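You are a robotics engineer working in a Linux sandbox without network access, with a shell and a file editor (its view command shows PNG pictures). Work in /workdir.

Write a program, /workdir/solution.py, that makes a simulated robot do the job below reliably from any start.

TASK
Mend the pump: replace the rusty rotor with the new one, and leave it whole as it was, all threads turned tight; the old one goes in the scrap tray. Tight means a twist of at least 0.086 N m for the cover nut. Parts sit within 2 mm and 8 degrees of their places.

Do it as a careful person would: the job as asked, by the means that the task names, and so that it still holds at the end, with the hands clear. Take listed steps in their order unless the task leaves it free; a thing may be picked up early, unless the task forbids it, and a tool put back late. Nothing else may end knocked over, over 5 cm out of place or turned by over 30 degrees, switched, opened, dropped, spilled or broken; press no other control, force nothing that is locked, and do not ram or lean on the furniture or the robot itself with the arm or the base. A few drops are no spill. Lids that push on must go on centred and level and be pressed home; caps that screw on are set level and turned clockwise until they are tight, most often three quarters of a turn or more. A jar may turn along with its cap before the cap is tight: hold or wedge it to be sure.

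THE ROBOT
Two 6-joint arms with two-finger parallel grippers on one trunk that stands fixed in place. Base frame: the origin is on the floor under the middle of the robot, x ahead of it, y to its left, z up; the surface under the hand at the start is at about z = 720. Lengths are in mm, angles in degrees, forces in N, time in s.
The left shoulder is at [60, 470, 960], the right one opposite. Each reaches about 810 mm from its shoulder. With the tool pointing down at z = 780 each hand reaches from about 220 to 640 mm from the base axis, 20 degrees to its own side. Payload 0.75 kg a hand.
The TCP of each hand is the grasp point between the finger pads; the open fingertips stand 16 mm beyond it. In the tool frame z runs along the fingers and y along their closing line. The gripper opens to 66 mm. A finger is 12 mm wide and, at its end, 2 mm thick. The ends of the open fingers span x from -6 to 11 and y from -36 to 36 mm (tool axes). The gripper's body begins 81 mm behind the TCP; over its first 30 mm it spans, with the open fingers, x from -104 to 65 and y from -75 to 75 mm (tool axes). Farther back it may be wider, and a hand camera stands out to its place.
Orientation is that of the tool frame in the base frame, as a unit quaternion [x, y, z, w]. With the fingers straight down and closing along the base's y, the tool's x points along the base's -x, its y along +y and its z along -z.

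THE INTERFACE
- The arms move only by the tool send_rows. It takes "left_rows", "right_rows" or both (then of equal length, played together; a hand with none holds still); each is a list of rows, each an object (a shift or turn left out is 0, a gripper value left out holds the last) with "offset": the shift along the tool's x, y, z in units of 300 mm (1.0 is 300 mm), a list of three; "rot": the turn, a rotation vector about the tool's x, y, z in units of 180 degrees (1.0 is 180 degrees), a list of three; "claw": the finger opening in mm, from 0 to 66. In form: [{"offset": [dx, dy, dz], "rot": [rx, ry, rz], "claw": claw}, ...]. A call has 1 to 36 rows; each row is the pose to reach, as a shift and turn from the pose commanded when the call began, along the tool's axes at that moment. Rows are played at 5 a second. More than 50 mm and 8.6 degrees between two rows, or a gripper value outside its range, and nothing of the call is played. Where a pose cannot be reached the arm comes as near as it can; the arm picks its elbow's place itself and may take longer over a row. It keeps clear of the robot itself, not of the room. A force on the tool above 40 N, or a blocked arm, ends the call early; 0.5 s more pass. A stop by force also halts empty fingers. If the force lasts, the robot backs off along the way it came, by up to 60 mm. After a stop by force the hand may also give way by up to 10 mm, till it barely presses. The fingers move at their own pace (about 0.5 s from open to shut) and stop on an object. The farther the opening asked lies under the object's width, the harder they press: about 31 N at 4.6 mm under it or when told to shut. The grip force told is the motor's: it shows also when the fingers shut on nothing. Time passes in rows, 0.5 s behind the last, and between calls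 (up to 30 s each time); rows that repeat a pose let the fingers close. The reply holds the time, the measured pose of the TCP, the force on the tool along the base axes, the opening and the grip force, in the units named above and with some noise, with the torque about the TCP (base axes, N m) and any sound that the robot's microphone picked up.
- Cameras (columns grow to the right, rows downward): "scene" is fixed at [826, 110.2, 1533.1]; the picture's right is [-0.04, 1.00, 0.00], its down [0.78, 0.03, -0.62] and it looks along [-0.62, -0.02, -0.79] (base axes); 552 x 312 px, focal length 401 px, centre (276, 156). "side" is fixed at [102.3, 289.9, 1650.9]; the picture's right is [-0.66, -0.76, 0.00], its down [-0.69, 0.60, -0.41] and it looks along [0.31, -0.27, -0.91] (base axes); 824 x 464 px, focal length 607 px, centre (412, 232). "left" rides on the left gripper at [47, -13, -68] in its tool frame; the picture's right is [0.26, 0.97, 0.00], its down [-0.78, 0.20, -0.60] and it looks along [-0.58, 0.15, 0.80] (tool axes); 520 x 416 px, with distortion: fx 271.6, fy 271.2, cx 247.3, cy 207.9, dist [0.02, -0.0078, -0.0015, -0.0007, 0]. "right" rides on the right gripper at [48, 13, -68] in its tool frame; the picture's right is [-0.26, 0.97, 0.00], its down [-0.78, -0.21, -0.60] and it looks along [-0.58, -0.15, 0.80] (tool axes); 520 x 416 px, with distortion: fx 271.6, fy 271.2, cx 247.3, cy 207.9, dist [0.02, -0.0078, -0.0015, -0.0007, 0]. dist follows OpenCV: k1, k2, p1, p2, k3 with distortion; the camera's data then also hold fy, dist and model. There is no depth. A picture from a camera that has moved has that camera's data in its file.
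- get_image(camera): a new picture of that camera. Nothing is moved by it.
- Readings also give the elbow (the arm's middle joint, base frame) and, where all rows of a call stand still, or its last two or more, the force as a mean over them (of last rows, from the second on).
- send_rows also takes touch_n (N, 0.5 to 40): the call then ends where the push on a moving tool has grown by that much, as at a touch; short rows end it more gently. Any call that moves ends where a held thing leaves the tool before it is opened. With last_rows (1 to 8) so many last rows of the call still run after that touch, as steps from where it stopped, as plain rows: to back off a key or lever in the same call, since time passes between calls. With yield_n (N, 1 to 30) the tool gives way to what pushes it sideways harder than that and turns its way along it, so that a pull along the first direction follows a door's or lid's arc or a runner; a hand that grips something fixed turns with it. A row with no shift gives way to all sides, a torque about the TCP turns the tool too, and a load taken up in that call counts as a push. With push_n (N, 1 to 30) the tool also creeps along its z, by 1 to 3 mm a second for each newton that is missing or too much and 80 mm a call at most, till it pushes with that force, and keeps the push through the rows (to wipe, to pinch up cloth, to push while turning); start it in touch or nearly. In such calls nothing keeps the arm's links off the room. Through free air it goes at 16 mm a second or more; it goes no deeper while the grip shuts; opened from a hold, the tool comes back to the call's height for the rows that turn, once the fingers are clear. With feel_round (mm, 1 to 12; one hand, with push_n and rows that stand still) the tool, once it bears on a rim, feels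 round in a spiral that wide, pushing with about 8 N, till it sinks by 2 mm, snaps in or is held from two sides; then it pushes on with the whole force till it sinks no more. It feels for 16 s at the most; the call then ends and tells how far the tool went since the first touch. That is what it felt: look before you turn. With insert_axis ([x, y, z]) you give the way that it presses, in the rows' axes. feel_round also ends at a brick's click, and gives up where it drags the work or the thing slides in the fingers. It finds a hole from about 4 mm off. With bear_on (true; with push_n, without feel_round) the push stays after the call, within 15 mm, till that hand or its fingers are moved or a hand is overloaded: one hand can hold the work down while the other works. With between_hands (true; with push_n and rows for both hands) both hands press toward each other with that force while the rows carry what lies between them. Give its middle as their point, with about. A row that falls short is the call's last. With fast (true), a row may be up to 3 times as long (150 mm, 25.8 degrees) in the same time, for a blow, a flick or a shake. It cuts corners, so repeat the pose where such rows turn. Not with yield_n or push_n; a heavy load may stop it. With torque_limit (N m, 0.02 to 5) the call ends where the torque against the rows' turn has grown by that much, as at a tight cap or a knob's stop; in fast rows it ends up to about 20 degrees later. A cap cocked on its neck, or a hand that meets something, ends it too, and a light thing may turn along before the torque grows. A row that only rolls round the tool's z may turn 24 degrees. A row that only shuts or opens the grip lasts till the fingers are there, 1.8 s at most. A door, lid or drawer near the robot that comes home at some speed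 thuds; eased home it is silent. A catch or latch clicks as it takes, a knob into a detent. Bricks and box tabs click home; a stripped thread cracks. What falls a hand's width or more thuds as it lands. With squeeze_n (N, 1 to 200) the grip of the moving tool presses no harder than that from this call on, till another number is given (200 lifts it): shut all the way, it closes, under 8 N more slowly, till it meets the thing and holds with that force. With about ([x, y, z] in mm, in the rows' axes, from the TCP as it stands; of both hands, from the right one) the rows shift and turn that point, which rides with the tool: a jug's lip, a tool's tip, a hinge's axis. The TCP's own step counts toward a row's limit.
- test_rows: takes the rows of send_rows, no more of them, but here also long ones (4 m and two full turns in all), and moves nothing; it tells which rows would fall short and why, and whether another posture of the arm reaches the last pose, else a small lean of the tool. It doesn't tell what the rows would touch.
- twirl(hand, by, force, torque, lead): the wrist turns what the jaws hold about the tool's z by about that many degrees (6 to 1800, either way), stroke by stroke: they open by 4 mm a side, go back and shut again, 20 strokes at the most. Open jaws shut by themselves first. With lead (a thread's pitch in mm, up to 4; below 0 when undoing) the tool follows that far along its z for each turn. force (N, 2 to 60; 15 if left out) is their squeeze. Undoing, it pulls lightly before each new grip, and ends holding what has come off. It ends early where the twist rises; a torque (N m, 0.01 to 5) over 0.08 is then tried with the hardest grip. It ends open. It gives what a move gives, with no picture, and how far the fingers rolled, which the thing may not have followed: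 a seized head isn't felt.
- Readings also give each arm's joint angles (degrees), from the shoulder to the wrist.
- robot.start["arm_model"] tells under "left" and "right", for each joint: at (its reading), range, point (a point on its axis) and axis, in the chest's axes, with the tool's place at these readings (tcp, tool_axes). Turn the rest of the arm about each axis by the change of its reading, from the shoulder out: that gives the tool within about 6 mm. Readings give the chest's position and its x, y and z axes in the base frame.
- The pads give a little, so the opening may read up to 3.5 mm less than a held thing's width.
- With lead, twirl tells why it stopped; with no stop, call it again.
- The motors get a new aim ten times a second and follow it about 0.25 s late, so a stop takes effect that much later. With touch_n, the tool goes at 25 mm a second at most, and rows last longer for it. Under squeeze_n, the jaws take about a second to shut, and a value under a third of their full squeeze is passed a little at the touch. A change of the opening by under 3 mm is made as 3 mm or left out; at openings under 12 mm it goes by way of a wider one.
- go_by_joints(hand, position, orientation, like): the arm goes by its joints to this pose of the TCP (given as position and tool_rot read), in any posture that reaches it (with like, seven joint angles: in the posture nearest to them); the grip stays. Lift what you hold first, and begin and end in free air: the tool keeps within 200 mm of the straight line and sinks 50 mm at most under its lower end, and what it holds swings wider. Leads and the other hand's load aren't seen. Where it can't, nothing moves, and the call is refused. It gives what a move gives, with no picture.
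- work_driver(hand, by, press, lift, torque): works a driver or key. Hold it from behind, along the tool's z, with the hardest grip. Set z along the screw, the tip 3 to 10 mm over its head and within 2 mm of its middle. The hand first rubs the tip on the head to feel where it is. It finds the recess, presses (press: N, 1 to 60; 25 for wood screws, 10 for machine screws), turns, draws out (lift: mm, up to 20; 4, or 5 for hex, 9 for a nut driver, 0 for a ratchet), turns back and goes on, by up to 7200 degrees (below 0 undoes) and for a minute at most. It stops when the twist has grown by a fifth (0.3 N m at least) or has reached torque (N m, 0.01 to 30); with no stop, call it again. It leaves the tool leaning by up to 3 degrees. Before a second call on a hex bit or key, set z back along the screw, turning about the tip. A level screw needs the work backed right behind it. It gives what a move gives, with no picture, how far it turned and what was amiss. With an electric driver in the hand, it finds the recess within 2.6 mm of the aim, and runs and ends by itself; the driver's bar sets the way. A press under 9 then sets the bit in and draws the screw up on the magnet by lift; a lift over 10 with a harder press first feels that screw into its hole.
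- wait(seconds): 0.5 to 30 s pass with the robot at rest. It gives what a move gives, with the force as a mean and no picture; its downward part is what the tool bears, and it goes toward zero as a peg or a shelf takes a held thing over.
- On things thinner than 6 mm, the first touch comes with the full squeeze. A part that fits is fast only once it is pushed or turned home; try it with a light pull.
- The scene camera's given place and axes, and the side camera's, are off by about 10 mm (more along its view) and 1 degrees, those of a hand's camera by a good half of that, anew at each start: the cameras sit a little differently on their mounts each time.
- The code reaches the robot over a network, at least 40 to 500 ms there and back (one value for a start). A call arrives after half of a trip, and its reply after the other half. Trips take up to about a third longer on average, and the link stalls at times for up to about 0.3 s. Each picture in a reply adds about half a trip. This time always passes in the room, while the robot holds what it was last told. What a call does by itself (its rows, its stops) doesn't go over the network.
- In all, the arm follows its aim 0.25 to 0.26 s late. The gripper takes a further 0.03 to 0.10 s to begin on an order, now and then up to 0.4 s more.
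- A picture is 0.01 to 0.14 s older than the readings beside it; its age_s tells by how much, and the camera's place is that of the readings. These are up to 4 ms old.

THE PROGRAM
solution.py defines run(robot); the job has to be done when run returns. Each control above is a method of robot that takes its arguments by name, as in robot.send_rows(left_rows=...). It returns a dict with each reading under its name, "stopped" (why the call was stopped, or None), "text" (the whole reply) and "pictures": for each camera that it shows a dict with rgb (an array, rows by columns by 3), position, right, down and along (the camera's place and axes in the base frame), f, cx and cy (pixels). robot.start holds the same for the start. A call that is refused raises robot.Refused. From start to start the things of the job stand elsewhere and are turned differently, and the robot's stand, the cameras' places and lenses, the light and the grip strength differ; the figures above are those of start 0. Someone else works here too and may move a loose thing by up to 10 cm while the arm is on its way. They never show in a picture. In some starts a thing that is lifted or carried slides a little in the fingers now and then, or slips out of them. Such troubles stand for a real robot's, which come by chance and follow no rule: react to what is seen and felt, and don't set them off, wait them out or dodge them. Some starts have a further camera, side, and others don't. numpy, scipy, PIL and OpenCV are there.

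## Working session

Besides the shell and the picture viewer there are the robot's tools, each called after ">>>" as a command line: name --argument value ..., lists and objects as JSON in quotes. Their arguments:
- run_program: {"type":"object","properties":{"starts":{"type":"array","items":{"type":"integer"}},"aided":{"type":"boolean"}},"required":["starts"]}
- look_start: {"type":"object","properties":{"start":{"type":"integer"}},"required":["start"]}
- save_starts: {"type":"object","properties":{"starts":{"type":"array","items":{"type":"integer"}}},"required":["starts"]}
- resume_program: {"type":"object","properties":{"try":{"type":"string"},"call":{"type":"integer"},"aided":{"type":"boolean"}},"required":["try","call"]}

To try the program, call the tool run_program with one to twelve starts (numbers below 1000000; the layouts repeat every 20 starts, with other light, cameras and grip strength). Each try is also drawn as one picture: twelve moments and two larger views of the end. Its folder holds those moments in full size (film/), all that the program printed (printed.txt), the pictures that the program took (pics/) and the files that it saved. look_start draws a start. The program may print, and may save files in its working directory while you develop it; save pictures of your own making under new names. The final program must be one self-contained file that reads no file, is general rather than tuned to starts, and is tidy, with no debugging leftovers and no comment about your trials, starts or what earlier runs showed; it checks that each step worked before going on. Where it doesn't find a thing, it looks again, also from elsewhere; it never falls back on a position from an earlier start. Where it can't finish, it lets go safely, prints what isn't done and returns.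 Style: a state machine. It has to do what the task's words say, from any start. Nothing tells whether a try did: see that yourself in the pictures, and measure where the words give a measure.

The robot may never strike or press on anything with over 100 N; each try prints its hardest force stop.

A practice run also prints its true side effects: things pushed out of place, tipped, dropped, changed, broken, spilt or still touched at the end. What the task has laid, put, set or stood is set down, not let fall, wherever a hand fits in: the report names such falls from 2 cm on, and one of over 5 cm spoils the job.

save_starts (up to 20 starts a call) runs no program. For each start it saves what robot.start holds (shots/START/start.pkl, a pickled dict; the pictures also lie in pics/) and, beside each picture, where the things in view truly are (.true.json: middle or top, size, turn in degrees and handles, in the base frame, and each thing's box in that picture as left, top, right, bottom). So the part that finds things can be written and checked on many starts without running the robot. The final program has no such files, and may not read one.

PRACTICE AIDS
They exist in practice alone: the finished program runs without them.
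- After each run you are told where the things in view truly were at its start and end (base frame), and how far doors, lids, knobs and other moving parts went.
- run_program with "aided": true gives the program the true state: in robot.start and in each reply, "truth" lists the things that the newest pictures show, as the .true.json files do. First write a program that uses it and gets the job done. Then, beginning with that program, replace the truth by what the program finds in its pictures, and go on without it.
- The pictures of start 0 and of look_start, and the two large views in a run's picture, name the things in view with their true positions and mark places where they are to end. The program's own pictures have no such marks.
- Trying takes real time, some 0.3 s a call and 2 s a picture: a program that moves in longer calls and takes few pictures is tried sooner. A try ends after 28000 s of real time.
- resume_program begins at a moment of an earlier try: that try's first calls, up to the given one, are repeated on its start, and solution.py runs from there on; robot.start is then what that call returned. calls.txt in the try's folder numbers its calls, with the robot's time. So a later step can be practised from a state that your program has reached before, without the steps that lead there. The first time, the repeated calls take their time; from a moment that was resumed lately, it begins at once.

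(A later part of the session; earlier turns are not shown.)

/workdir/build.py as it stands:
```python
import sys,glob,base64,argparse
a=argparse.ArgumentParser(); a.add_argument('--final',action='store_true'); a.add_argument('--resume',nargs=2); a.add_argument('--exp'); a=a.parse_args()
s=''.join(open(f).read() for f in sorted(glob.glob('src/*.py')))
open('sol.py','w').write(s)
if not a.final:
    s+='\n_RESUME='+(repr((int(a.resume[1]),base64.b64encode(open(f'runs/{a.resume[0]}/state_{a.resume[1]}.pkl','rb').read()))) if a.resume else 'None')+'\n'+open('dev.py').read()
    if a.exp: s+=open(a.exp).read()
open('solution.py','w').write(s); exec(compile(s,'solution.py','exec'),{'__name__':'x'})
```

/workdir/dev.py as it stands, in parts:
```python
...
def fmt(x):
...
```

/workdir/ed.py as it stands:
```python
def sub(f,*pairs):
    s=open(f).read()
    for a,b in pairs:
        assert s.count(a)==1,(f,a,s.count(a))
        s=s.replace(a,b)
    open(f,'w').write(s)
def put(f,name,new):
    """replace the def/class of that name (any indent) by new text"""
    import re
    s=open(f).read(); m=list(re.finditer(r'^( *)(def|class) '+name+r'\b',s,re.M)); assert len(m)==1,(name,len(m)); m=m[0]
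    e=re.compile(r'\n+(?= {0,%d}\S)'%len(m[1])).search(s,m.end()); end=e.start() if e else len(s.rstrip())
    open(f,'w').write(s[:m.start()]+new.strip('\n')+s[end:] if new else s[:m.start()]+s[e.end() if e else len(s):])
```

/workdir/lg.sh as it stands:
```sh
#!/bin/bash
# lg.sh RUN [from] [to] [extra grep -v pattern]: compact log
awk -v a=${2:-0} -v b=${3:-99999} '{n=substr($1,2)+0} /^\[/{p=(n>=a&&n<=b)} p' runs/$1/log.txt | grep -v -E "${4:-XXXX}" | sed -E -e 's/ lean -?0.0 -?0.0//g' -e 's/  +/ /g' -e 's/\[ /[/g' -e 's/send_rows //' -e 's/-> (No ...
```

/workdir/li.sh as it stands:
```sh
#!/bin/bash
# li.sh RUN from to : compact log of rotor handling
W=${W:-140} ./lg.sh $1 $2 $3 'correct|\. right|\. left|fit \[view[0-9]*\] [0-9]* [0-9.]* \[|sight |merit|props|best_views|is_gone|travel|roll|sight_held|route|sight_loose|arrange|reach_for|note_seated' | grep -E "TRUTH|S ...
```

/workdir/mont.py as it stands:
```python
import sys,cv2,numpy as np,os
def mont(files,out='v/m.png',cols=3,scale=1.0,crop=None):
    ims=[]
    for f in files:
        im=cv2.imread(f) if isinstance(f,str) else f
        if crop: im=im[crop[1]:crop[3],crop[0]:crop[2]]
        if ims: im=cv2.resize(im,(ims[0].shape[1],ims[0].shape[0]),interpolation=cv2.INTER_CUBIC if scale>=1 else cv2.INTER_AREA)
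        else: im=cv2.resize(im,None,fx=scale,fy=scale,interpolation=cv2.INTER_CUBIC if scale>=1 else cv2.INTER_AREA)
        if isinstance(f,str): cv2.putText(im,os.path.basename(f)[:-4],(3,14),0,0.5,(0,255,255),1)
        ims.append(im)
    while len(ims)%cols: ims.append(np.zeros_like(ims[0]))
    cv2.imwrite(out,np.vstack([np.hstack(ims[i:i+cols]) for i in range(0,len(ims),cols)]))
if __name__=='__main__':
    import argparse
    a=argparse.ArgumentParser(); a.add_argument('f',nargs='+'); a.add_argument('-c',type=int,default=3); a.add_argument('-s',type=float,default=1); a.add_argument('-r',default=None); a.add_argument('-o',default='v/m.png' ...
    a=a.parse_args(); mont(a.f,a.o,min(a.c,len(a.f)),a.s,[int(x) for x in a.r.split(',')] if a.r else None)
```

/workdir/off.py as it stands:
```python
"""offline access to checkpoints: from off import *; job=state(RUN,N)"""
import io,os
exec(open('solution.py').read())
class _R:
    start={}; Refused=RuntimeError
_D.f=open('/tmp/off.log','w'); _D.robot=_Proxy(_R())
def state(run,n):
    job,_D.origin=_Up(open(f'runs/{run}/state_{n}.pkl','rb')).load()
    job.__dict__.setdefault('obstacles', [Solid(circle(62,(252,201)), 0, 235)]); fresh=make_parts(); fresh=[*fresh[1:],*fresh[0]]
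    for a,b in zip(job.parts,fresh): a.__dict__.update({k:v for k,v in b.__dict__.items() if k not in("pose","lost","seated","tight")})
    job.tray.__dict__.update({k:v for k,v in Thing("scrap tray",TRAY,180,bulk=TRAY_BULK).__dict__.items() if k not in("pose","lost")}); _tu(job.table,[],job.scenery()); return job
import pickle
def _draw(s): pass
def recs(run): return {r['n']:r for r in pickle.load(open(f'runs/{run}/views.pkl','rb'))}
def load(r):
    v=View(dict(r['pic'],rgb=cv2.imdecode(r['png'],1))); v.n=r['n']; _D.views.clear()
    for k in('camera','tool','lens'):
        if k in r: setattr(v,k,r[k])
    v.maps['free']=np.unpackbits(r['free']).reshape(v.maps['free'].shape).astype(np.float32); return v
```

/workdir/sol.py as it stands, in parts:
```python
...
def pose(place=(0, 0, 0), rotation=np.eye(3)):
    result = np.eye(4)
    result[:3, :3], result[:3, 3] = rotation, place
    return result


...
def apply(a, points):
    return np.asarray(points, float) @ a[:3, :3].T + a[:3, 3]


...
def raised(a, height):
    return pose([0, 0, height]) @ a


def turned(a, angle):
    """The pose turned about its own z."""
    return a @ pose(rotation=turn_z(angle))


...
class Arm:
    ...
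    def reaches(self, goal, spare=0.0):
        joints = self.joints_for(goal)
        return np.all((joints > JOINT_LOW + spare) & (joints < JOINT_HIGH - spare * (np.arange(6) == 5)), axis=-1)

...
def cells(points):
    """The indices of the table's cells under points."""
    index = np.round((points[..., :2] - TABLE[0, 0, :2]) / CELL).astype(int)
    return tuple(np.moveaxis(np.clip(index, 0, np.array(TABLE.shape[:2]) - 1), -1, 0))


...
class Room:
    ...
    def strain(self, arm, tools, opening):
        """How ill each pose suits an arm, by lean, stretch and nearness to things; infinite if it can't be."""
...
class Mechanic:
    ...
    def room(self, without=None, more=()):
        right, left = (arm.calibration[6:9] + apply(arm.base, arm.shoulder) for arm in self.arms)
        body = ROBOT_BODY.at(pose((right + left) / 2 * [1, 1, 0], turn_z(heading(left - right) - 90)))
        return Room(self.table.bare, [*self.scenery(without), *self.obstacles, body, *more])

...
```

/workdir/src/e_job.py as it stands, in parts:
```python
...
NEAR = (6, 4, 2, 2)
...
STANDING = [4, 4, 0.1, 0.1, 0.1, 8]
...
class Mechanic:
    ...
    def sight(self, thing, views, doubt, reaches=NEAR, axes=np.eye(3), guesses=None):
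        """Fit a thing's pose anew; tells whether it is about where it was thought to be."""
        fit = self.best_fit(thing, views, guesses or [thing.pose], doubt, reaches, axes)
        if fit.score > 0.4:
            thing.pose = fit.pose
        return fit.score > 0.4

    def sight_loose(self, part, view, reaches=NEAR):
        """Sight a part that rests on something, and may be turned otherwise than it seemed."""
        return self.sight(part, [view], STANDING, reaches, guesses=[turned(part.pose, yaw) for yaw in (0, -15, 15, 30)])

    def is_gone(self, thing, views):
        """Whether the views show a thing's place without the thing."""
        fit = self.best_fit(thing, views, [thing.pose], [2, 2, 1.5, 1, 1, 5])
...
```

>>> resume_program --try "053_start182" --call 425 --aided true

```text
start 182: the program ran to its end; ended at 1447 s after 390 calls; force stops 0; side effects: none; picture: runs/058_start182/film.png
truly, at the start (base frame, mm): rotor middle [328.0, -213.0, 751.0], turned 35.0 degrees; pump cover middle [370.0, 20.0, 786.0], turned -90.0 degrees; cover nut middle [370.0, 68.0, 788.0], turned -90.0 degrees; cover nut middle [370.0, -28.0, 788.0], turned -90.0 degrees; rusty rotor middle [370.0, 20.0, 781.0], turned -90.0 degrees; scrap top [410.0, 190.0, 724.0], turned -90.0 degrees; rotor rest middle [318.0, -172.0, 731.0], turned -115.0 degrees; scrap tray middle [410.0, 190.0, 735.0], turned -90.0 degrees; leaflet middle [634.0, -62.0, 853.0], turned -90.0 degrees; folded blue shorts middle [329.0, -462.0, 744.0], turned -89.0 degrees; folded blue shorts middle [333.0, -458.0, 728.0], turned -91.0 degrees; kitchen roll middle [620.0, 220.0, 835.0], turned 90.0 degrees
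truly, at the end (base frame, mm): outer rotor ring middle [370.0, 23.0, 767.0], turned -112.0 degrees; rotor middle [251.0, -54.0, 733.0], turned -28.0 degrees; pump cover middle [430.0, -121.0, 732.0], turned 46.0 degrees; cover nut middle [278.0, 115.0, 725.0], turned -30.0 degrees; cover nut middle [287.0, -84.0, 725.0], turned 59.0 degrees; rusty rotor middle [412.0, 194.0, 755.0], turned -135.0 degrees; scrap top [410.0, 190.0, 724.0], turned -90.0 degrees; folded blue shorts middle [329.0, -462.0, 744.0], turned -89.0 degrees; folded blue shorts middle [333.0, -458.0, 728.0], turned -91.0 degrees; rotor rest middle [318.0, -172.0, 731.0], turned -115.0 degrees; scrap tray middle [410.0, 190.0, 735.0], turned -90.0 degrees; kitchen roll middle [620.0, 220.0, 835.0], turned 90.0 degrees
0 (0, 0) ['fit_new_rotor'] 50 [ 0.  0. 61.] 0 -180.0
Setback in fit_new_rotor: the new rotor doesn't go into its place
Setback in fit_new_rotor: the new rotor slipped out of the fingers
Setback in fit_new_rotor: the left hand was stopped on its way
Setback in fit_new_rotor: no hand can move the new rotor from where it is
Setback in push_clear: no hand can move the new rotor from where it is
Setback in fit_new_rotor: no hand can move the new rotor from where it is
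Setback in push_clear: no hand can move the new rotor from where it is
Setback in fit_new_rotor: no hand can move the new rotor from where it is
Setback in push_clear: no hand can move the new rotor from where it is
Setback in fit_new_rotor: no hand can move the new rotor from where it is
Setback in push_clear: no hand can move the new rotor from where it is
Setback in fit_new_rotor: no hand can move the new rotor from where it is
Setback in push_clear: no hand can move the new rotor from where it is
Setback in fit_new_rotor: no hand can move the new rotor from where it is
Stopped, as no hand can move the new rotor from where it is. Not done: fit new rotor, put cover on, put nut on
1 (1.6, 0) ['fit_new_rotor', 'clear_away', 'fit_new_rotor', 'fit_new_rotor', 'fit_new_rotor', 'push_clear', 'fit_new_rotor', 'push_clear', 'fit_new_rotor', 'push_clear', 'fit_new_rotor', 'push_clear', 'fit_new_rotor', 'push_clear', 'fit_new_rotor', 'finish'] 305 [-119.  -74.   13.] 101 -28.0
```

```bash
cd /workdir && W=190 ./li.sh 058_start182 505 790 'grip |take |set_down|touch_down|find |let_go' | grep -v easiest | head -120
```

```text
[505 860s] lower left <-83.9 37.9 23.8 yaw -90 lean 0.3 -0.0 v> across=3 at <-83.7 37.1 50.9 yaw -90 lean 0.6 -0.6 v> press 1.02
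[506 860s] TRUTH rotor [-83. 40. 31.] y136.0 t0
[506 860s] touch_down left <-84.0 39.0 0.0 yaw 135> -> None
[509 866s] let_go left -> None
[510 866s] set_down left <-84.0 39.0 0.0 yaw 135> -> None
[510 866s] === STATE check
[519 877s] === STATE fit_new_rotor
[528 892s] grip left new rotor <-2.3 0.0 51.6 yaw -180 v> -> None
[530 895s] TRUTH rotor [-83. 39. 50.] y136.0 t0
[530 895s] take left new rotor <-2.3 0.0 51.6 yaw -180 v> -> None
[534 901s] TRUTH rotor [0. 0. 105.] y178.0 t1
[536 905s] TRUTH rotor [-3. 1. 78.] y178.0 t1
[540 910s] line_up left <0.0 0.0 44.0 yaw 178> -> None
[543 914s] lower left <1.7 0.3 75.4 yaw -2 lean 1.4 0.7 v> at <2.1 0.1 93.5 yaw -2 lean 1.5 0.8 v> press 0.66
[544 914s] TRUTH rotor [-1. 0. 74.] y179.0 t3
[545 918s] wiggle left 1.00 2.50 at <3.9 1.1 92.7 yaw -2 lean 1.3 0.6 v> press 0.46
[547 920s] lower left <2.7 0.1 76.2 yaw -2 lean 0.4 0.7 v> at <5.1 1.0 92.1 yaw -1 lean 1.0 0.6 v> press 0.73
[548 920s] TRUTH rotor [1. 1. 74.] y-179.0 t11
[549 925s] wiggle left 1.60 4.00 at <6.9 1.4 90.6 yaw -1 lean 0.5 0.6 v> press 0.60
[561 938s] lower left <1.5 -0.6 74.3 yaw -27 lean -1.0 1.2 v> at <3.3 1.5 92.1 yaw -27 lean -1.1 0.9 v> press 0.02
[562 938s] TRUTH outer rotor ring [0. 3. 47.] y-95.0 t0; rotor [0. 4. 74.] y165.0 t11
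[563 942s] wiggle left 2.20 5.50 at <1.0 2.2 91.4 yaw -27 lean -0.7 0.6 v> press 0.02
[566 945s] lower left <1.5 -0.6 74.3 yaw -27 lean -1.0 1.2 v> at <3.2 -0.2 91.8 yaw -27 lean -1.2 1.3 v> press 0.72
[567 945s] TRUTH rotor [1. 1. 75.] y164.0 t8
[568 949s] wiggle left 1.60 4.00 at <-1.3 -5.1 91.2 yaw -28 lean -0.9 1.7 v> press 0.46
[582 964s] lower left <0.3 0.2 73.4 yaw -2 lean -3.3 0.9 v> at <0.5 -0.5 89.0 yaw -3 lean -3.2 0.9 v> press 0.31
[583 964s] TRUTH outer rotor ring [0. 3. 47.] y-94.0 t0; rotor [-3. -1. 74.] y-172.0 t7
[584 969s] wiggle left 2.80 7.00 at <1.8 2.8 85.3 yaw -3 lean -3.0 0.3 v> press -0.00
[589 974s] lower left <1.8 -1.0 70.8 yaw -27 lean -1.7 1.7 v> at <1.6 -1.3 84.5 yaw -27 lean -4.2 0.6 v> press 0.64
[590 974s] TRUTH outer rotor ring [0. 3. 47.] y-112.0 t0; rotor [0. 0. 71.] y169.0 t8
[593 980s] let_go left -> None
[593 980s] insert left <0.0 0.0 30.0 yaw 178> 14 2.50 2.50 TROUBLE the new rotor doesn't go into its place
[593 980s] fit_new_rotor TROUBLE the new rotor doesn't go into its place
[593 980s] === STATE recover
[595 983s] === STATE check
[598 987s] TRUTH rotor [0. 0. 71.] y168.0 t9
[604 993s] find new rotor [view598 view600 view602 view604] -> True
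[612 1024s] find new rotor [view606 view608 view610 view612] 25 -> True
[612 1024s] === STATE clear_away
[625 1064s] grip right new rotor <1.1 4.0 51.8 yaw 75 lean 2.6 9.7 v> -> None
[630 1072s] lift right 27 28 at <-1.9 1.7 122.5 yaw 154 lean -3.9 -2.0 v> press -2.98
[631 1072s] TRUTH rotor [0. 2. 100.] y168.0 t9
[631 1072s] take right new rotor <1.1 4.0 51.8 yaw 75 lean 2.6 9.7 v> -> None
[636 1080s] TRUTH rotor [-104. 3. 60.] y44.0 t1
[638 1082s] TRUTH rotor [-105. 0. 33.] y45.0 t1
[641 1087s] lower right <-98.4 5.0 26.9 yaw 31 lean 9.2 5.2 v> across=3 at <-98.1 5.8 53.1 yaw 31 lean 9.4 5.1 v> press 0.65
[642 1087s] TRUTH rotor [-103. 2. 31.] y45.0 t3
[642 1087s] touch_down right <-102.0 3.0 0.0 yaw -45> -> None
[645 1092s] let_go right -> None
[646 1092s] TRUTH rotor [-104. 1. 31.] y45.0 t0
[646 1092s] set_down right <-102.0 3.0 0.0 yaw -45> -> None
[646 1092s] === STATE check
[655 1104s] === STATE fit_new_rotor
[668 1131s] grip left new rotor <-1.2 -2.0 51.6 yaw -120 v> -> None
[670 1134s] TRUTH rotor [-105. 1. 48.] y45.0 t0
[670 1134s] take left new rotor <-1.2 -2.0 51.6 yaw -120 v> -> None
[671 1136s] SAYS stopped in row 6 (left hand): the held thing left the tool; the commanded pose is now the measured one
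[671 1136s] move left <-108.4 0.8 131.7 yaw -166 lean 0.4 -0.4 v> 12 None TROUBLE the new rotor slipped out of the fingers
[671 1136s] insert left <0.0 0.0 30.0 yaw 62> 14 2.50 2.50 TROUBLE the new rotor slipped out of the fingers
[671 1136s] fit_new_rotor TROUBLE the new rotor slipped out of the fingers
[671 1136s] === STATE recover
[673 1139s] === STATE check
[676 1142s] TRUTH rotor [-119. -74. 13.] y-28.0 t101
[682 1149s] find new rotor [view676 view678 view680 view682] -> True
[693 1190s] find new rotor [view687 view689 view691 view693] 25 -> True
[693 1190s] === STATE fit_new_rotor
[702 1225s] SAYS left hand out of reach, approached as far as the arm can: row 1 (row 1: the arm would meet the robot's body; short by 8.0 mm and 1.0 degrees)
[702 1225s] move left <-120.6 -80.8 20.1 yaw 68 lean -10.6 13.1 v> 3 TROUBLE the left hand was stopped on its way
[702 1225s] take left new rotor <-4.6 7.9 36.6 yaw 120 lean 28.0 -54.5> TROUBLE the left hand was stopped on its way
[702 1225s] fit_new_rotor TROUBLE the left hand was stopped on its way
[702 1225s] === STATE recover
[704 1229s] === STATE check
[713 1239s] === STATE fit_new_rotor
[713 1239s] fit_new_rotor TROUBLE no hand can move the new rotor from where it is
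[713 1239s] === STATE recover
[715 1257s] === STATE check
[723 1264s] === STATE push_clear
[723 1264s] push Room [right left] new rotor TROUBLE no hand can move the new rotor from where it is
[723 1264s] push_clear TROUBLE no hand can move the new rotor from where it is
[723 1264s] === STATE recover
[725 1268s] === STATE check
[733 1275s] === STATE fit_new_rotor
[733 1275s] fit_new_rotor TROUBLE no hand can move the new rotor from where it is
[733 1275s] === STATE recover
[735 1294s] === STATE check
[743 1301s] === STATE push_clear
[743 1301s] push Room [right left] new rotor TROUBLE no hand can move the new rotor from where it is
[743 1301s] push_clear TROUBLE no hand can move the new rotor from where it is
[743 1301s] === STATE recover
[745 1304s] === STATE check
[753 1312s] === STATE fit_new_rotor
[753 1312s] fit_new_rotor TROUBLE no hand can move the new rotor from where it is
[753 1312s] === STATE recover
[755 1330s] === STATE check
[763 1338s] === STATE push_clear
[763 1338s] push Room [right left] new rotor TROUBLE no hand can move the new rotor from where it is
[763 1338s] push_clear TROUBLE no hand can move the new rotor from where it is
[763 1338s] === STATE recover
[765 1341s] === STATE check
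[773 1349s] === STATE fit_new_rotor
[773 1349s] fit_new_rotor TROUBLE no hand can move the new rotor from where it is
[773 1349s] === STATE recover
[775 1367s] === STATE check
[783 1375s] === STATE push_clear
[783 1375s] push Room [right left] new rotor TROUBLE no hand can move the new rotor from where it is
[783 1375s] push_clear TROUBLE no hand can move the new rotor from where it is
[783 1375s] === STATE recover
[785 1378s] === STATE check
```

```bash
cd /workdir && python show.py 058_start182 687 689 691 693 699 701 -n >/dev/null; W=220 ./lg.sh 058_start182 693 713 'fit \[view[0-9]*\] [0-9]* [0-9.]* \[|correct|merit|props|posefit|roll' | head -40; ls runs/058_start182/map_07*.png | head -3; cat > t83.py <<'E'
exec(open("off.py").read())
for n in (693,713):
    job=state('058_start182',n); part=job.new; room=job.room(part)
    right, left = (arm.calibration[6:9] + apply(arm.base, arm.shoulder) for arm in job.arms); print(right,left,fmt(part.pose))
    for hold in part.holds:
        for arm in job.arms:
            tools=part.pose@hold.grasps; c=room.strain(arm,tools,hold.opening)
            able=arm.reaches(tools,6)&arm.reaches(raised(tools,70),3)&(tools[:,2,2]<-0.3)
            print(n,hold.point[2],hold.opening,arm.name,able.sum(),np.isfinite(c).sum(),[fmt(tools[i])+' %.1f'%c[i] for i in np.argsort(c)[:2] if np.isfinite(c[i])])
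    H=room.heights; i,j=cells(np.array([-119.,-74,0])); print(H[i-28:i+14:2,j-20:j+21:2].astype(int)[::-1,::-1])
E
python t83.py
```

```text
[693 1190s] look_round right [-93.47 -57.99 165. ] -> [view687 view689 view691 view693]
[693 1190s] find new rotor [view687 view689 view691 view693] 25 -> True
[693 1190s] seek new rotor [view676 view678 view680 view682] -> [view687 view689 view691 view693]
[693 1190s] note_seated new rotor -> None
[693 1190s] check -> fit_new_rotor
[693 1190s] === STATE fit_new_rotor
[693 1190s] route Room [right left] new rotor [[<0.0 0.0 30.0 yaw 0> 0] [<0.0 0.0 30.0 yaw 90> 0] [<0.0 0.0 30.0 yaw 180> 0] [<0.0 0.0 30.0 yaw -90> 0]] True -> [left <-4.6 7.9 36.6 yaw 120 lean 28.0 -54.5> <-93.0 204.2 
[694 1207s] . right [271.8, -30.1, 877.0] F [0.5, -1.7, 0.6] T [-0.03, -0.01, 0.02] w 66.10 0.00
[695 1212s] . right [294.7, -388.0, 1006.7] F [1.9, 1.0, -2.1] T [0.02, -0.12, 0.04] w 66.10 0.10
[695 1212s] move right <-78.5 -411.3 290.0 yaw 0 v> 20 66 at <-76.4 -407.2 287.3 yaw 1 lean 0.5 0.5 v> press -2.70
[695 1212s] travel right <-78.5 -411.3 290.0 yaw 0 v> 66 alone=False -> None
[695 1212s] park right -> None
[696 1214s] . left [290.4, 410.8, 1012.8] F [0.9, 0.6, -1.0] T [0.06, 0.02, 0.0] w 66.10 0.00
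[697 1220s] . left [251.6, -63.8, 799.6] F [-4.0, 9.1, 0.3] T [-0.13, -0.09, -0.01] w 66.10 0.10
[697 1220s] move left <-118.7 -81.3 81.4 yaw 78 lean 16.3 4.8 v> 20 None at <-117.2 -82.2 79.8 yaw 78 lean 16.1 5.0 v> press -0.35
[698 1221s] . left [250.9, -63.6, 795.1] F [-0.8, 0.9, 1.2] T [-0.04, 0.04, 0.04] w 27.00 0.00
[698 1221s] move left <-118.7 -81.3 75.7 yaw 78 lean 16.3 4.8 v> 20 27.20 at <-117.9 -82.0 75.3 yaw 78 lean 16.3 4.8 v> press -0.29
[698 1221s] travel left <-118.7 -81.3 75.7 yaw 78 lean 16.3 4.8 v> 27.20 -> None
[699 1221s] sight new rotor [view699] [4 4 0.10 0.10 0.10 8] [12 8 5 3 2 2] guesses=[<-109.9 -44.7 18.4 yaw 174 lean 16.8 69.7 v> <-109.9 -44.7 18.4 yaw -179 lean 16.8 69.7 v> <-109.9 -44.7 18.4 yaw 169 lean 16.8 69.7 v>
[699 1221s] sight_loose new rotor view699 [12 8 5 3 2 2] -> True
[700 1224s] . left [250.4, -66.0, 782.7] F [3.3, -8.7, 0.1] T [0.31, 0.28, 0.04] w 27.00 0.00
[700 1224s] move left <-120.7 -79.9 55.7 yaw 68 lean -10.7 13.1 v> 3 at <-118.0 -82.2 61.4 yaw 68 lean -10.7 13.9 v> press -1.94
[701 1224s] sight new rotor [view701] [4 4 0.10 0.10 0.10 8] [6 4 2 2] guesses=[<-107.5 -44.6 18.4 yaw 166 lean 16.6 69.9 v> <-107.5 -44.6 18.4 yaw 169 lean 16.6 69.9 v> <-107.5 -44.6 18.4 yaw 163 lean 16.6 69.9 v> <-107
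[701 1224s] sight_loose new rotor view701 [6 4 2 2] -> True
[702 1225s] . left [251.1, -66.1, 782.8] F [1.7, -1.7, 0.7] T [0.14, 0.1, -0.03] w 27.00 0.10
[702 1225s] SAYS left hand out of reach, approached as far as the arm can: row 1 (row 1: the arm would meet the robot's body; short by 8.0 mm and 1.0 degrees)
[702 1225s] move left <-120.6 -80.8 20.1 yaw 68 lean -10.6 13.1 v> 3 TROUBLE the left hand was stopped on its way
[702 1225s] reach_for left new rotor <-4.6 7.9 36.6 yaw 120 lean 28.0 -54.5> TROUBLE the left hand was stopped on its way
[702 1225s] take left new rotor <-4.6 7.9 36.6 yaw 120 lean 28.0 -54.5> TROUBLE the left hand was stopped on its way
[702 1225s] arrange new rotor [[<0.0 0.0 30.0 yaw 0> 0] [<0.0 0.0 30.0 yaw 90> 0] [<0.0 0.0 30.0 yaw 180> 0] [<0.0 0.0 30.0 yaw -90> 0]] True TROUBLE the left hand was stopped on its way
[702 1225s] fit_new_rotor TROUBLE the left hand was stopped on its way
[702 1225s] === STATE recover
[703 1226s] . left [250.9, -66.1, 782.6] F [2.1, -2.6, 1.5] T [0.27, 0.28, -0.03] w 27.00 0.00
[704 1229s] . left [249.6, -65.6, 848.7] F [0.1, -1.4, -3.7] T [-0.11, -0.03, 0.01] w 27.00 0.00
[704 1229s] move left <-117.5 -82.3 130.0 yaw 68 lean -10.9 14.1 v> 8 at <-119.1 -82.4 127.3 yaw 68 lean -10.6 14.1 v> press -2.68
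[704 1229s] recover -> check
[704 1229s] === STATE check
[705 1230s] . go_by_joints left [249.3, -65.9, 849.1] F [0.4, -3.8, -1.1] T [0.18, 0.02, 0.03] w 27.00 0.00
[706 1232s] . left [369.2, 17.4, 891.0] F [-5.5, 8.1, -1.0] T [-0.08, -0.13, 0.0] w 66.10 0.20
[706 1232s] move left <0.0 0.0 170.0 yaw 80 v> 20 66 at <-0.5 -0.5 169.8 yaw 80 lean -0.2 0.2 v> press 0.20
runs/058_start182/map_0713.png
runs/058_start182/map_0723.png
runs/058_start182/map_0733.png
[-306.03 -491.99  241.42] [-310.45  451.53  242.28] <-109.9 -44.7 18.4 yaw 174 lean 16.8 69.7 v>
693 41.0 27.2 right 137 1 ['<-118.7 -81.3 20.1 yaw 78 lean 16.3 4.8 v> 6.2']
693 41.0 27.2 left 45 1 ['<-118.7 -81.3 20.1 yaw 78 lean 16.3 4.8 v> 6.6']
693 41.0 19.2 right 137 5 ['<-118.6 -80.0 19.2 yaw 81 lean 18.2 14.5 v> 3.9', '<-118.9 -82.5 20.7 yaw 75 lean 13.9 -4.9 v> 6.0']
693 41.0 19.2 left 45 4 ['<-118.6 -80.0 19.2 yaw 81 lean 18.2 14.5 v> 4.1', '<-119.7 -85.8 20.8 yaw -102 lean 16.3 4.8 v> 6.6']
693 33.0 19.2 right 135 12 ['<-116.4 -73.8 21.6 yaw 78 lean 16.3 4.8 v> 3.2', '<-115.2 -80.1 21.1 yaw -102 lean 28.2 -7.9 v> 3.8']
693 33.0 19.2 left 47 4 ['<-116.4 -73.8 21.6 yaw 78 lean 16.3 4.8 v> 3.5', '<-117.0 -76.8 22.2 yaw -99 lean 18.2 14.5 v> 4.0']
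693 53.0 19.2 right 137 0 []
693 53.0 19.2 left 40 0 []
[[  0   0   0   0   0   0   0   0   0   0   0   0   0   0  11  11  10   0   0   0   0]
 [  0   0   0   0   0   0   0   0   0   0   0   0   0   0  10   1   1   0   0   0   0]
 [  0   0   0   0   0   0   0   0   0   0   0   0   0   0   0   0   0   0   0   0   0]
 [  0   0   0   0   0   0   0   0   0   0   0   0   0   0   0   0   0   0   0   0   0]
 [  0   0   0   0   0   0   0   0   0   0   0   0   0   0   0   0   0   0   0   0   0]
 [  0   0   0   0   0   0   0   0   0   0   0   0   0   0   0   0   0   0   0   0   0]
 [  0   0   0   0   0   0   0   0   0   0   0   0   0   0   0   0   0   0   0   0   0]
 [  0   0   0   0   0   0   0   0   0   0   0   0   0   0   0   0   0   0   0   0   0]
 [  0   0   0   0   0   0   0   0   0   0   0   0   0   0   0   0   0   0   0   0   0]
 [  0   0   0   0   0   0   0   0   0   0   0   0   0   0   0   0   0   0   0   0   0]
 [  0   0   0   0   0   0   0   0   0   0   0   0   0   0   0   0   0   0   0   0   0]
 [  0   0   0   0   0   0   0   0   0   0   0   0   0   0   0   0   0   0   0   0   0]
 [  0   0   0   0   0   0   0   0   0   0   0   0   0   0   0   0   0   0   0   0   0]
 [  0   0   0   0   0   0   0   0   0   0   0   0   0   0   0   0   0   0   0   0   0]
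 [  0   0   0   0   0   0   0   0   0   0   0   0   0   0   0   0   0   0   0   0   0]
 [  0   0   0   0   0   0   0   0   0   0   0   0   0   0   0   0   0   0   0   0   0]
 [125 125 125 125 125 125 125 125 125 125 125 125 125 125 125 125 125 125 125 125 125]
 [125 125 125 125 125 125 125 125 125 125 125 125 125 125 125 125 125 125 125 125 125]
 [125 125 125 125 125 125 125 125 125 125 125 125 125 125 125 125 125 125 125 125 125]
 [125 125 125 125 125 125 125 125 125 125 125 125 125 125 125 125 125 125 125 125 125]
 [125 125 125 125 125 125 125 125 125 125 125 125 125 125 125 125 125 125 125 125 125]]
[-306.03 -491.99  241.42] [-310.39  451.75  242.32] <-107.3 -45.5 18.4 yaw 166 lean 16.9 69.7 v>
713 41.0 27.2 right 137 1 ['<-116.3 -83.4 20.7 yaw 75 lean 13.9 -4.9 v> 6.0']
713 41.0 27.2 left 44 0 []
713 41.0 19.2 right 137 7 ['<-116.1 -82.2 20.1 yaw 78 lean 16.3 4.8 v> 3.2', '<-116.0 -80.9 19.2 yaw 81 lean 18.2 14.5 v> 3.9']
713 41.0 19.2 left 44 4 ['<-116.1 -82.2 20.1 yaw 78 lean 16.3 4.8 v> 3.7', '<-116.7 -85.2 20.6 yaw -99 lean 18.2 14.5 v> 4.0']
713 33.0 19.2 right 135 13 ['<-113.9 -75.9 22.2 yaw 75 lean 13.9 -4.9 v> 3.0', '<-113.8 -74.7 21.6 yaw 78 lean 16.3 4.8 v> 3.2']
713 33.0 19.2 left 46 4 ['<-114.7 -79.1 22.3 yaw -102 lean 16.3 4.8 v> 3.4', '<-113.8 -74.7 21.6 yaw 78 lean 16.3 4.8 v> 3.5']
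713 53.0 19.2 right 137 0 []
713 53.0 19.2 left 40 0 []
[[  0   0   0   0   0   0   0   0   0   0   0   0   0   0  11  11  10   0   0   0   0]
 [  0   0   0   0   0   0   0   0   0   0   0   0   0   0  10   1   1   0   0   0   0]
 [  0   0   0   0   0   0   0   0   0   0   0   0   0   0   0   0   0   0   0   0   0]
 [  0   0   0   0   0   0   0   0   0   0   0   0   0   0   0   0   0   0   0   0   0]
 [  0   0   0   0   0   0   0   0   0   0   0   0   0   0   0   0   0   0   0   0   0]
 [  0   0   0   0   0   0   0   0   0   0   0   0   0   0   0   0   0   0   0   0   0]
 [  0   0   0   0   0   0   0   0   0   0   0   0   0   0   0   0   0   0   0   0   0]
 [  0   0   0   0   0   0   0   0   0   0   0   0   0   0   0   0   0   0   0   0   0]
 [  0   0   0   0   0   0   0   0   0   0   0   0   0   0   0   0   0   0   0   0   0]
 [  0   0   0   0   0   0   0   0   0   0   0   0   0   0   0   0   0   0   0   0   0]
 [  0   0   0   0   0   0   0   0   0   0   0   0   0   0   0   0   0   0   0   0   0]
 [  0   0   0   0   0   0   0   0   0   0   0   0   0   0   0   0   0   0   0   0   0]
 [  0   0   0   0   0   0   0   0   0   0   0   0   0   0   0   0   0   0   0   0   0]
 [  0   0   0   0   0   0   0   0   0   0   0   0   0   0   0   0   0   0   0   0   0]
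 [  0   0   0   0   0   0   0   0   0   0   0   0   0   0   0   0   0   0   0   0   0]
 [  0   0   0   0   0   0   0   0   0   0   0   0   0   0   0   0   0   0   0   0   0]
 [125 125 125 125 125 125 125 125 125 125 125 125 125 125 125 125 125 125 125 125 125]
 [125 125 125 125 125 125 125 125 125 125 125 125 125 125 125 125 125 125 125 125 125]
 [125 125 125 125 125 125 125 125 125 125 125 125 125 125 125 125 125 125 125 125 125]
 [125 125 125 125 125 125 125 125 125 125 125 125 125 125 125 125 125 125 125 125 125]
 [125 125 125 125 125 125 125 125 125 125 125 125 125 125 125 125 125 125 125 125 125]]
```

View /workdir/v/m.png

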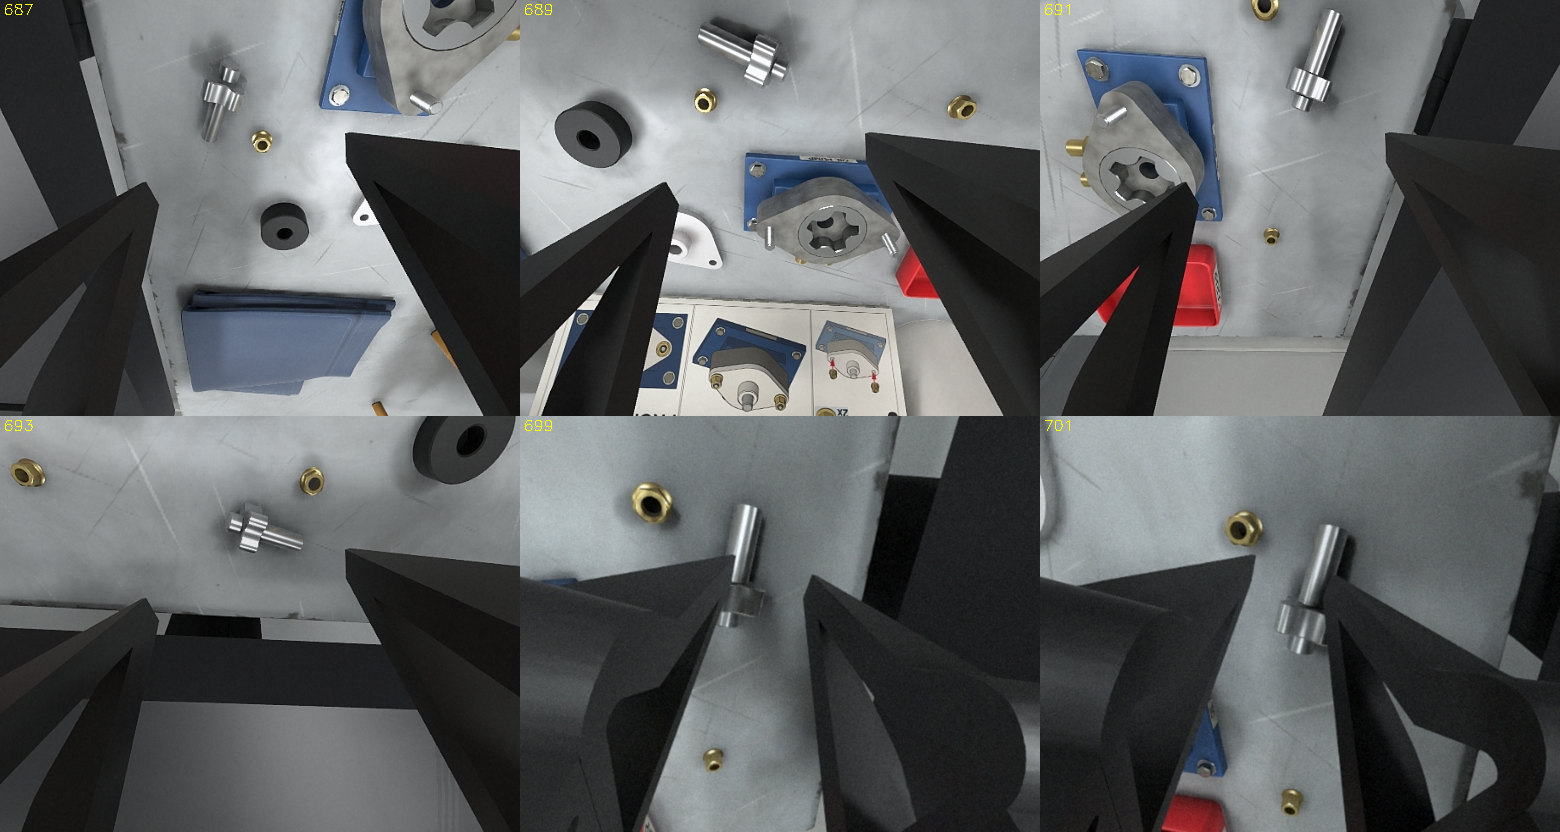

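```bash
cd /workdir && python - <<'E'
from ed import *
put('src/e_job.py','sight_loose','''
    def sight_loose(self, part, view, reaches=NEAR):
        """Sight a part that rests on something; one that stands may be turned otherwise than it seemed."""
        yaws = (0, -15, 15, 30) if abs(part.pose[2, 2]) > 0.7 else [0]
        return self.sight(part, [view], STANDING, reaches, guesses=[turned(part.pose, yaw) for yaw in yaws])
''')
E
python lint.py; cat exp13.py; python build.py --resume 058_start182 693 --exp exp13.py
```

```text
unknown attrs ['start', 'send_rows', 'Refused', 'go_by_joints', 'get_image']
unused defs []
unused attrs []
long []

def experiment(job, robot):
    if job.state == "turn_over": job.state = "turn_cover_over"
    while job.state and job.state not in ("scrap_old_rotor", "put_cover_on"): job.step()
```

>>> resume_program --try "058_start182" --call 693 --aided true

```text
start 182: the program ran to its end; ended at 1855 s after 276 calls; force stops 1, the hardest at 40 N; side effects: none; picture: runs/059_start182/film.png
truly, at the start (base frame, mm): rotor middle [328.0, -213.0, 751.0], turned 35.0 degrees; pump cover middle [370.0, 20.0, 786.0], turned -90.0 degrees; cover nut middle [370.0, 68.0, 788.0], turned -90.0 degrees; cover nut middle [370.0, -28.0, 788.0], turned -90.0 degrees; rusty rotor middle [370.0, 20.0, 781.0], turned -90.0 degrees; scrap top [410.0, 190.0, 724.0], turned -90.0 degrees; rotor rest middle [318.0, -172.0, 731.0], turned -115.0 degrees; scrap tray middle [410.0, 190.0, 735.0], turned -90.0 degrees; leaflet middle [634.0, -62.0, 853.0], turned -90.0 degrees; folded blue shorts middle [329.0, -462.0, 744.0], turned -89.0 degrees; folded blue shorts middle [333.0, -458.0, 728.0], turned -91.0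 degrees; kitchen roll middle [620.0, 220.0, 835.0], turned 90.0 degrees
truly, at the end (base frame, mm): outer rotor ring middle [370.0, 23.0, 767.0], turned -89.0 degrees; rotor middle [370.0, 20.0, 781.0], turned 90.0 degrees; pump cover middle [430.0, -121.0, 732.0], turned 46.0 degrees; cover nut middle [278.0, 115.0, 725.0], turned -30.0 degrees; cover nut middle [287.0, -84.0, 725.0], turned 59.0 degrees; rusty rotor middle [412.0, 194.0, 755.0], turned -135.0 degrees; scrap top [410.0, 190.0, 724.0], turned -90.0 degrees; scrap tray middle [410.0, 190.0, 735.0], turned -90.0 degrees; rotor rest middle [318.0, -172.0, 731.0], turned -115.0 degrees; folded blue shorts middle [329.0, -462.0, 744.0], turned -89.0 degrees; leaflet middle [634.0, -62.0, 853.0], turned -90.0 degrees; folded blue shorts middle [333.0, -458.0, 728.0], turned -91.0 degrees; kitchen roll middle [620.0, 220.0, 835.0], turned 90.0 degrees
Setback in fit_new_rotor: the new rotor is no longer where it was
Setback in clear_away: the new rotor is no longer where it was
Setback in fit_new_rotor: the left hand was stopped
```

```bash
cd /workdir; W=170 ./li.sh 059_start182 693 990 'grip |take |set_down|touch_down|find ' | grep -v -E "easiest|STATE check" | sed -E 's/\[view[^]]*\]//' | head -100
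```

```text
[693 0s] === STATE fit_new_rotor
[699 1210s] TRUTH outer rotor ring [0. 3. 47.] y-93.0 t0; rotor [11. -7. 61.] y153.0 t77; pump cover [60. -141. 12.] y46.0 t0; cover nut [-92. 95. 5.] y-30.0 t0; cover nu
[699 1210s] take left new rotor <-4.6 7.9 36.6 yaw 120 lean 28.0 -54.5> TROUBLE the new rotor is no longer where it was
[699 1210s] fit_new_rotor TROUBLE the new rotor is no longer where it was
[699 1210s] === STATE recover
[709 1223s] find new rotor  -> False
[720 1273s] find new rotor  -> False
[728 1312s] find new rotor  -> False
[739 1360s] find new rotor  -> False
[747 1400s] find new rotor  -> False
[755 1439s] find new rotor  -> True
[766 1488s] find new rotor  25 -> True
[766 1488s] === STATE clear_away
[769 1511s] take right new rotor <-6.1 6.1 49.7 yaw 135 lean -27.0 27.0 v> TROUBLE the new rotor is no longer where it was
[769 1511s] clear_away TROUBLE the new rotor is no longer where it was
[769 1511s] === STATE recover
[780 1525s] find new rotor  -> True
[788 1562s] find new rotor  25 -> True
[788 1562s] === STATE clear_away
[797 1602s] grip right new rotor <-1.5 0.0 53.2 yaw 0 lean -20.0 -0.0 v> -> None
[804 1613s] lift right 27 28 at <26.1 -24.1 96.7 yaw -41 lean 34.1 -40.0 v> press -3.79
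[805 1613s] TRUTH rotor [11. -8. 91.] y152.0 t77
[805 1613s] take right new rotor <-1.5 0.0 53.2 yaw 0 lean -20.0 -0.0 v> -> None
[810 1623s] TRUTH rotor [-103. 1. 60.] y-44.0 t2
[812 1625s] TRUTH rotor [-103. 1. 36.] y-44.0 t2
[816 1631s] lower right <-100.6 1.6 24.0 yaw 134 lean 13.9 -13.9 v> across=3 at <-101.0 2.3 55.2 yaw 134 lean 14.6 -13.4 v> press 0.35
[817 1631s] TRUTH rotor [-101. 2. 31.] y-44.0 t1
[817 1631s] touch_down right <-102.0 3.0 0.0 yaw 135> -> None
[821 1637s] TRUTH rotor [-102. 2. 31.] y-44.0 t0
[821 1637s] set_down right <-102.0 3.0 0.0 yaw 135> -> None
[829 1647s] === STATE fit_new_rotor
[842 1675s] grip left new rotor <1.2 2.0 51.6 yaw 60 v> -> None
[844 1677s] TRUTH rotor [-102. 2. 48.] y-44.0 t1
[844 1677s] take left new rotor <1.2 2.0 51.6 yaw 60 v> -> None
[849 1685s] TRUTH rotor [-1. 2. 106.] y86.0 t1
[851 1690s] TRUTH rotor [-1. 1. 80.] y86.0 t0
[857 1698s] line_up left <0.0 0.0 44.0 yaw -94> -> None
[864 1705s] lower left <3.6 -1.8 74.0 yaw -35 lean 1.7 0.1 v> at <2.1 -1.4 90.9 yaw -35 lean 2.0 0.1 v> press 1.29
[865 1705s] TRUTH outer rotor ring [0. 3. 47.] y-94.0 t0; rotor [0. 0. 74.] y85.0 t6
[866 1710s] wiggle left 1.00 2.50 at <5.3 -2.9 90.0 yaw -35 lean 1.3 0.6 v> press 1.03
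[868 1712s] lower left <5.8 -2.5 72.9 yaw -26 lean 4.1 -1.2 v> at <5.2 -2.4 89.3 yaw -27 lean 3.8 1.3 v> press 1.12
[869 1712s] TRUTH rotor [0. -1. 74.] y93.0 t4
[870 1716s] wiggle left 1.60 4.00 at <2.4 0.1 85.3 yaw -27 lean 4.3 0.4 v> press 0.79
[872 1719s] lower left <4.6 -2.9 71.7 yaw -35 lean 3.6 -2.1 v> at <4.6 -3.1 85.2 yaw -34 lean 2.0 -0.8 v> press 1.03
[873 1719s] TRUTH rotor [0. 0. 73.] y82.0 t13
[874 1723s] wiggle left 2.20 5.50 at <5.4 -3.9 84.0 yaw -35 lean 1.7 -0.7 v> press 0.79
[878 1727s] lower left <5.4 -1.6 73.3 yaw -19 lean 4.0 -1.1 v> at <6.1 -1.1 82.9 yaw -19 lean 5.1 0.2 v> press 0.78
[879 1727s] TRUTH outer rotor ring [0. 3. 47.] y-91.0 t0; rotor [-1. 1. 73.] y96.0 t12
[880 1732s] wiggle left 1.60 4.00 at <7.1 -2.3 83.3 yaw -19 lean 4.5 0.6 v> press 1.07
[882 1734s] SAYS stopped in row 2 (left hand): the force on the tool passed its limit at 40 N (the readings are from after the stop); the commanded pose is now the measur
[882 1734s] lower left <4.5 -2.1 71.7 yaw -28 lean 3.8 -1.7 v> TROUBLE the left hand was stopped
[882 1734s] insert left <0.0 0.0 30.0 yaw -94> 14 2.50 2.50 TROUBLE the left hand was stopped
[882 1734s] fit_new_rotor TROUBLE the left hand was stopped
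[882 1734s] === STATE recover
[890 1747s] lift left 45 28 at <3.6 -0.9 129.4 yaw -27 lean 3.0 -1.6 v> press -2.88
[893 1751s] TRUTH outer rotor ring [0. 3. 47.] y-90.0 t0; rotor [-2. -7. 156.] y-169.0 t17
[895 1753s] TRUTH rotor [-8. 3. 157.] y101.0 t16
[897 1755s] TRUTH rotor [0. 10. 158.] y11.0 t16
[899 1758s] TRUTH rotor [6. 0. 159.] y-79.0 t17
[899 1758s] === STATE clear_away
[904 1765s] TRUTH rotor [-84. 42. 69.] y42.0 t12
[906 1768s] TRUTH rotor [-84. 42. 43.] y43.0 t12
[911 1775s] lower left <-82.0 34.4 15.7 yaw -69 lean 1.8 -3.8 v> across=3 at <-81.9 33.8 41.9 yaw -69 lean 2.0 -4.3 v> press 0.55
[912 1775s] TRUTH rotor [-84. 41. 32.] y42.0 t11
[912 1775s] touch_down left <-84.0 39.0 0.0 yaw -135> -> None
[916 1781s] TRUTH rotor [-82. 36. 31.] y42.0 t0
[916 1781s] set_down left <-84.0 39.0 0.0 yaw -135> -> None
[925 1792s] === STATE fit_new_rotor
[935 1809s] grip left new rotor <0.0 2.3 51.6 yaw 90 v> -> None
[937 1811s] TRUTH rotor [-82. 35. 50.] y42.0 t1
[937 1811s] take left new rotor <0.0 2.3 51.6 yaw 90 v> -> None
[941 1817s] TRUTH rotor [0. -1. 108.] y90.0 t1
[943 1822s] TRUTH rotor [0. 0. 79.] y90.0 t0
[948 1828s] line_up left <0.0 0.0 44.0 yaw -90> -> None
[956 1838s] lower left <3.6 0.5 74.1 yaw 0 lean 1.7 1.0 v> at <3.0 0.2 79.6 yaw 0 lean 2.2 0.6 v> press 0.62
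[957 1838s] TRUTH outer rotor ring [0. 3. 47.] y-89.0 t0; rotor [0. 0. 61.] y90.0 t0
[957 1838s] insert left <0.0 0.0 30.0 yaw -90> 14 2.50 2.50 -> None
```

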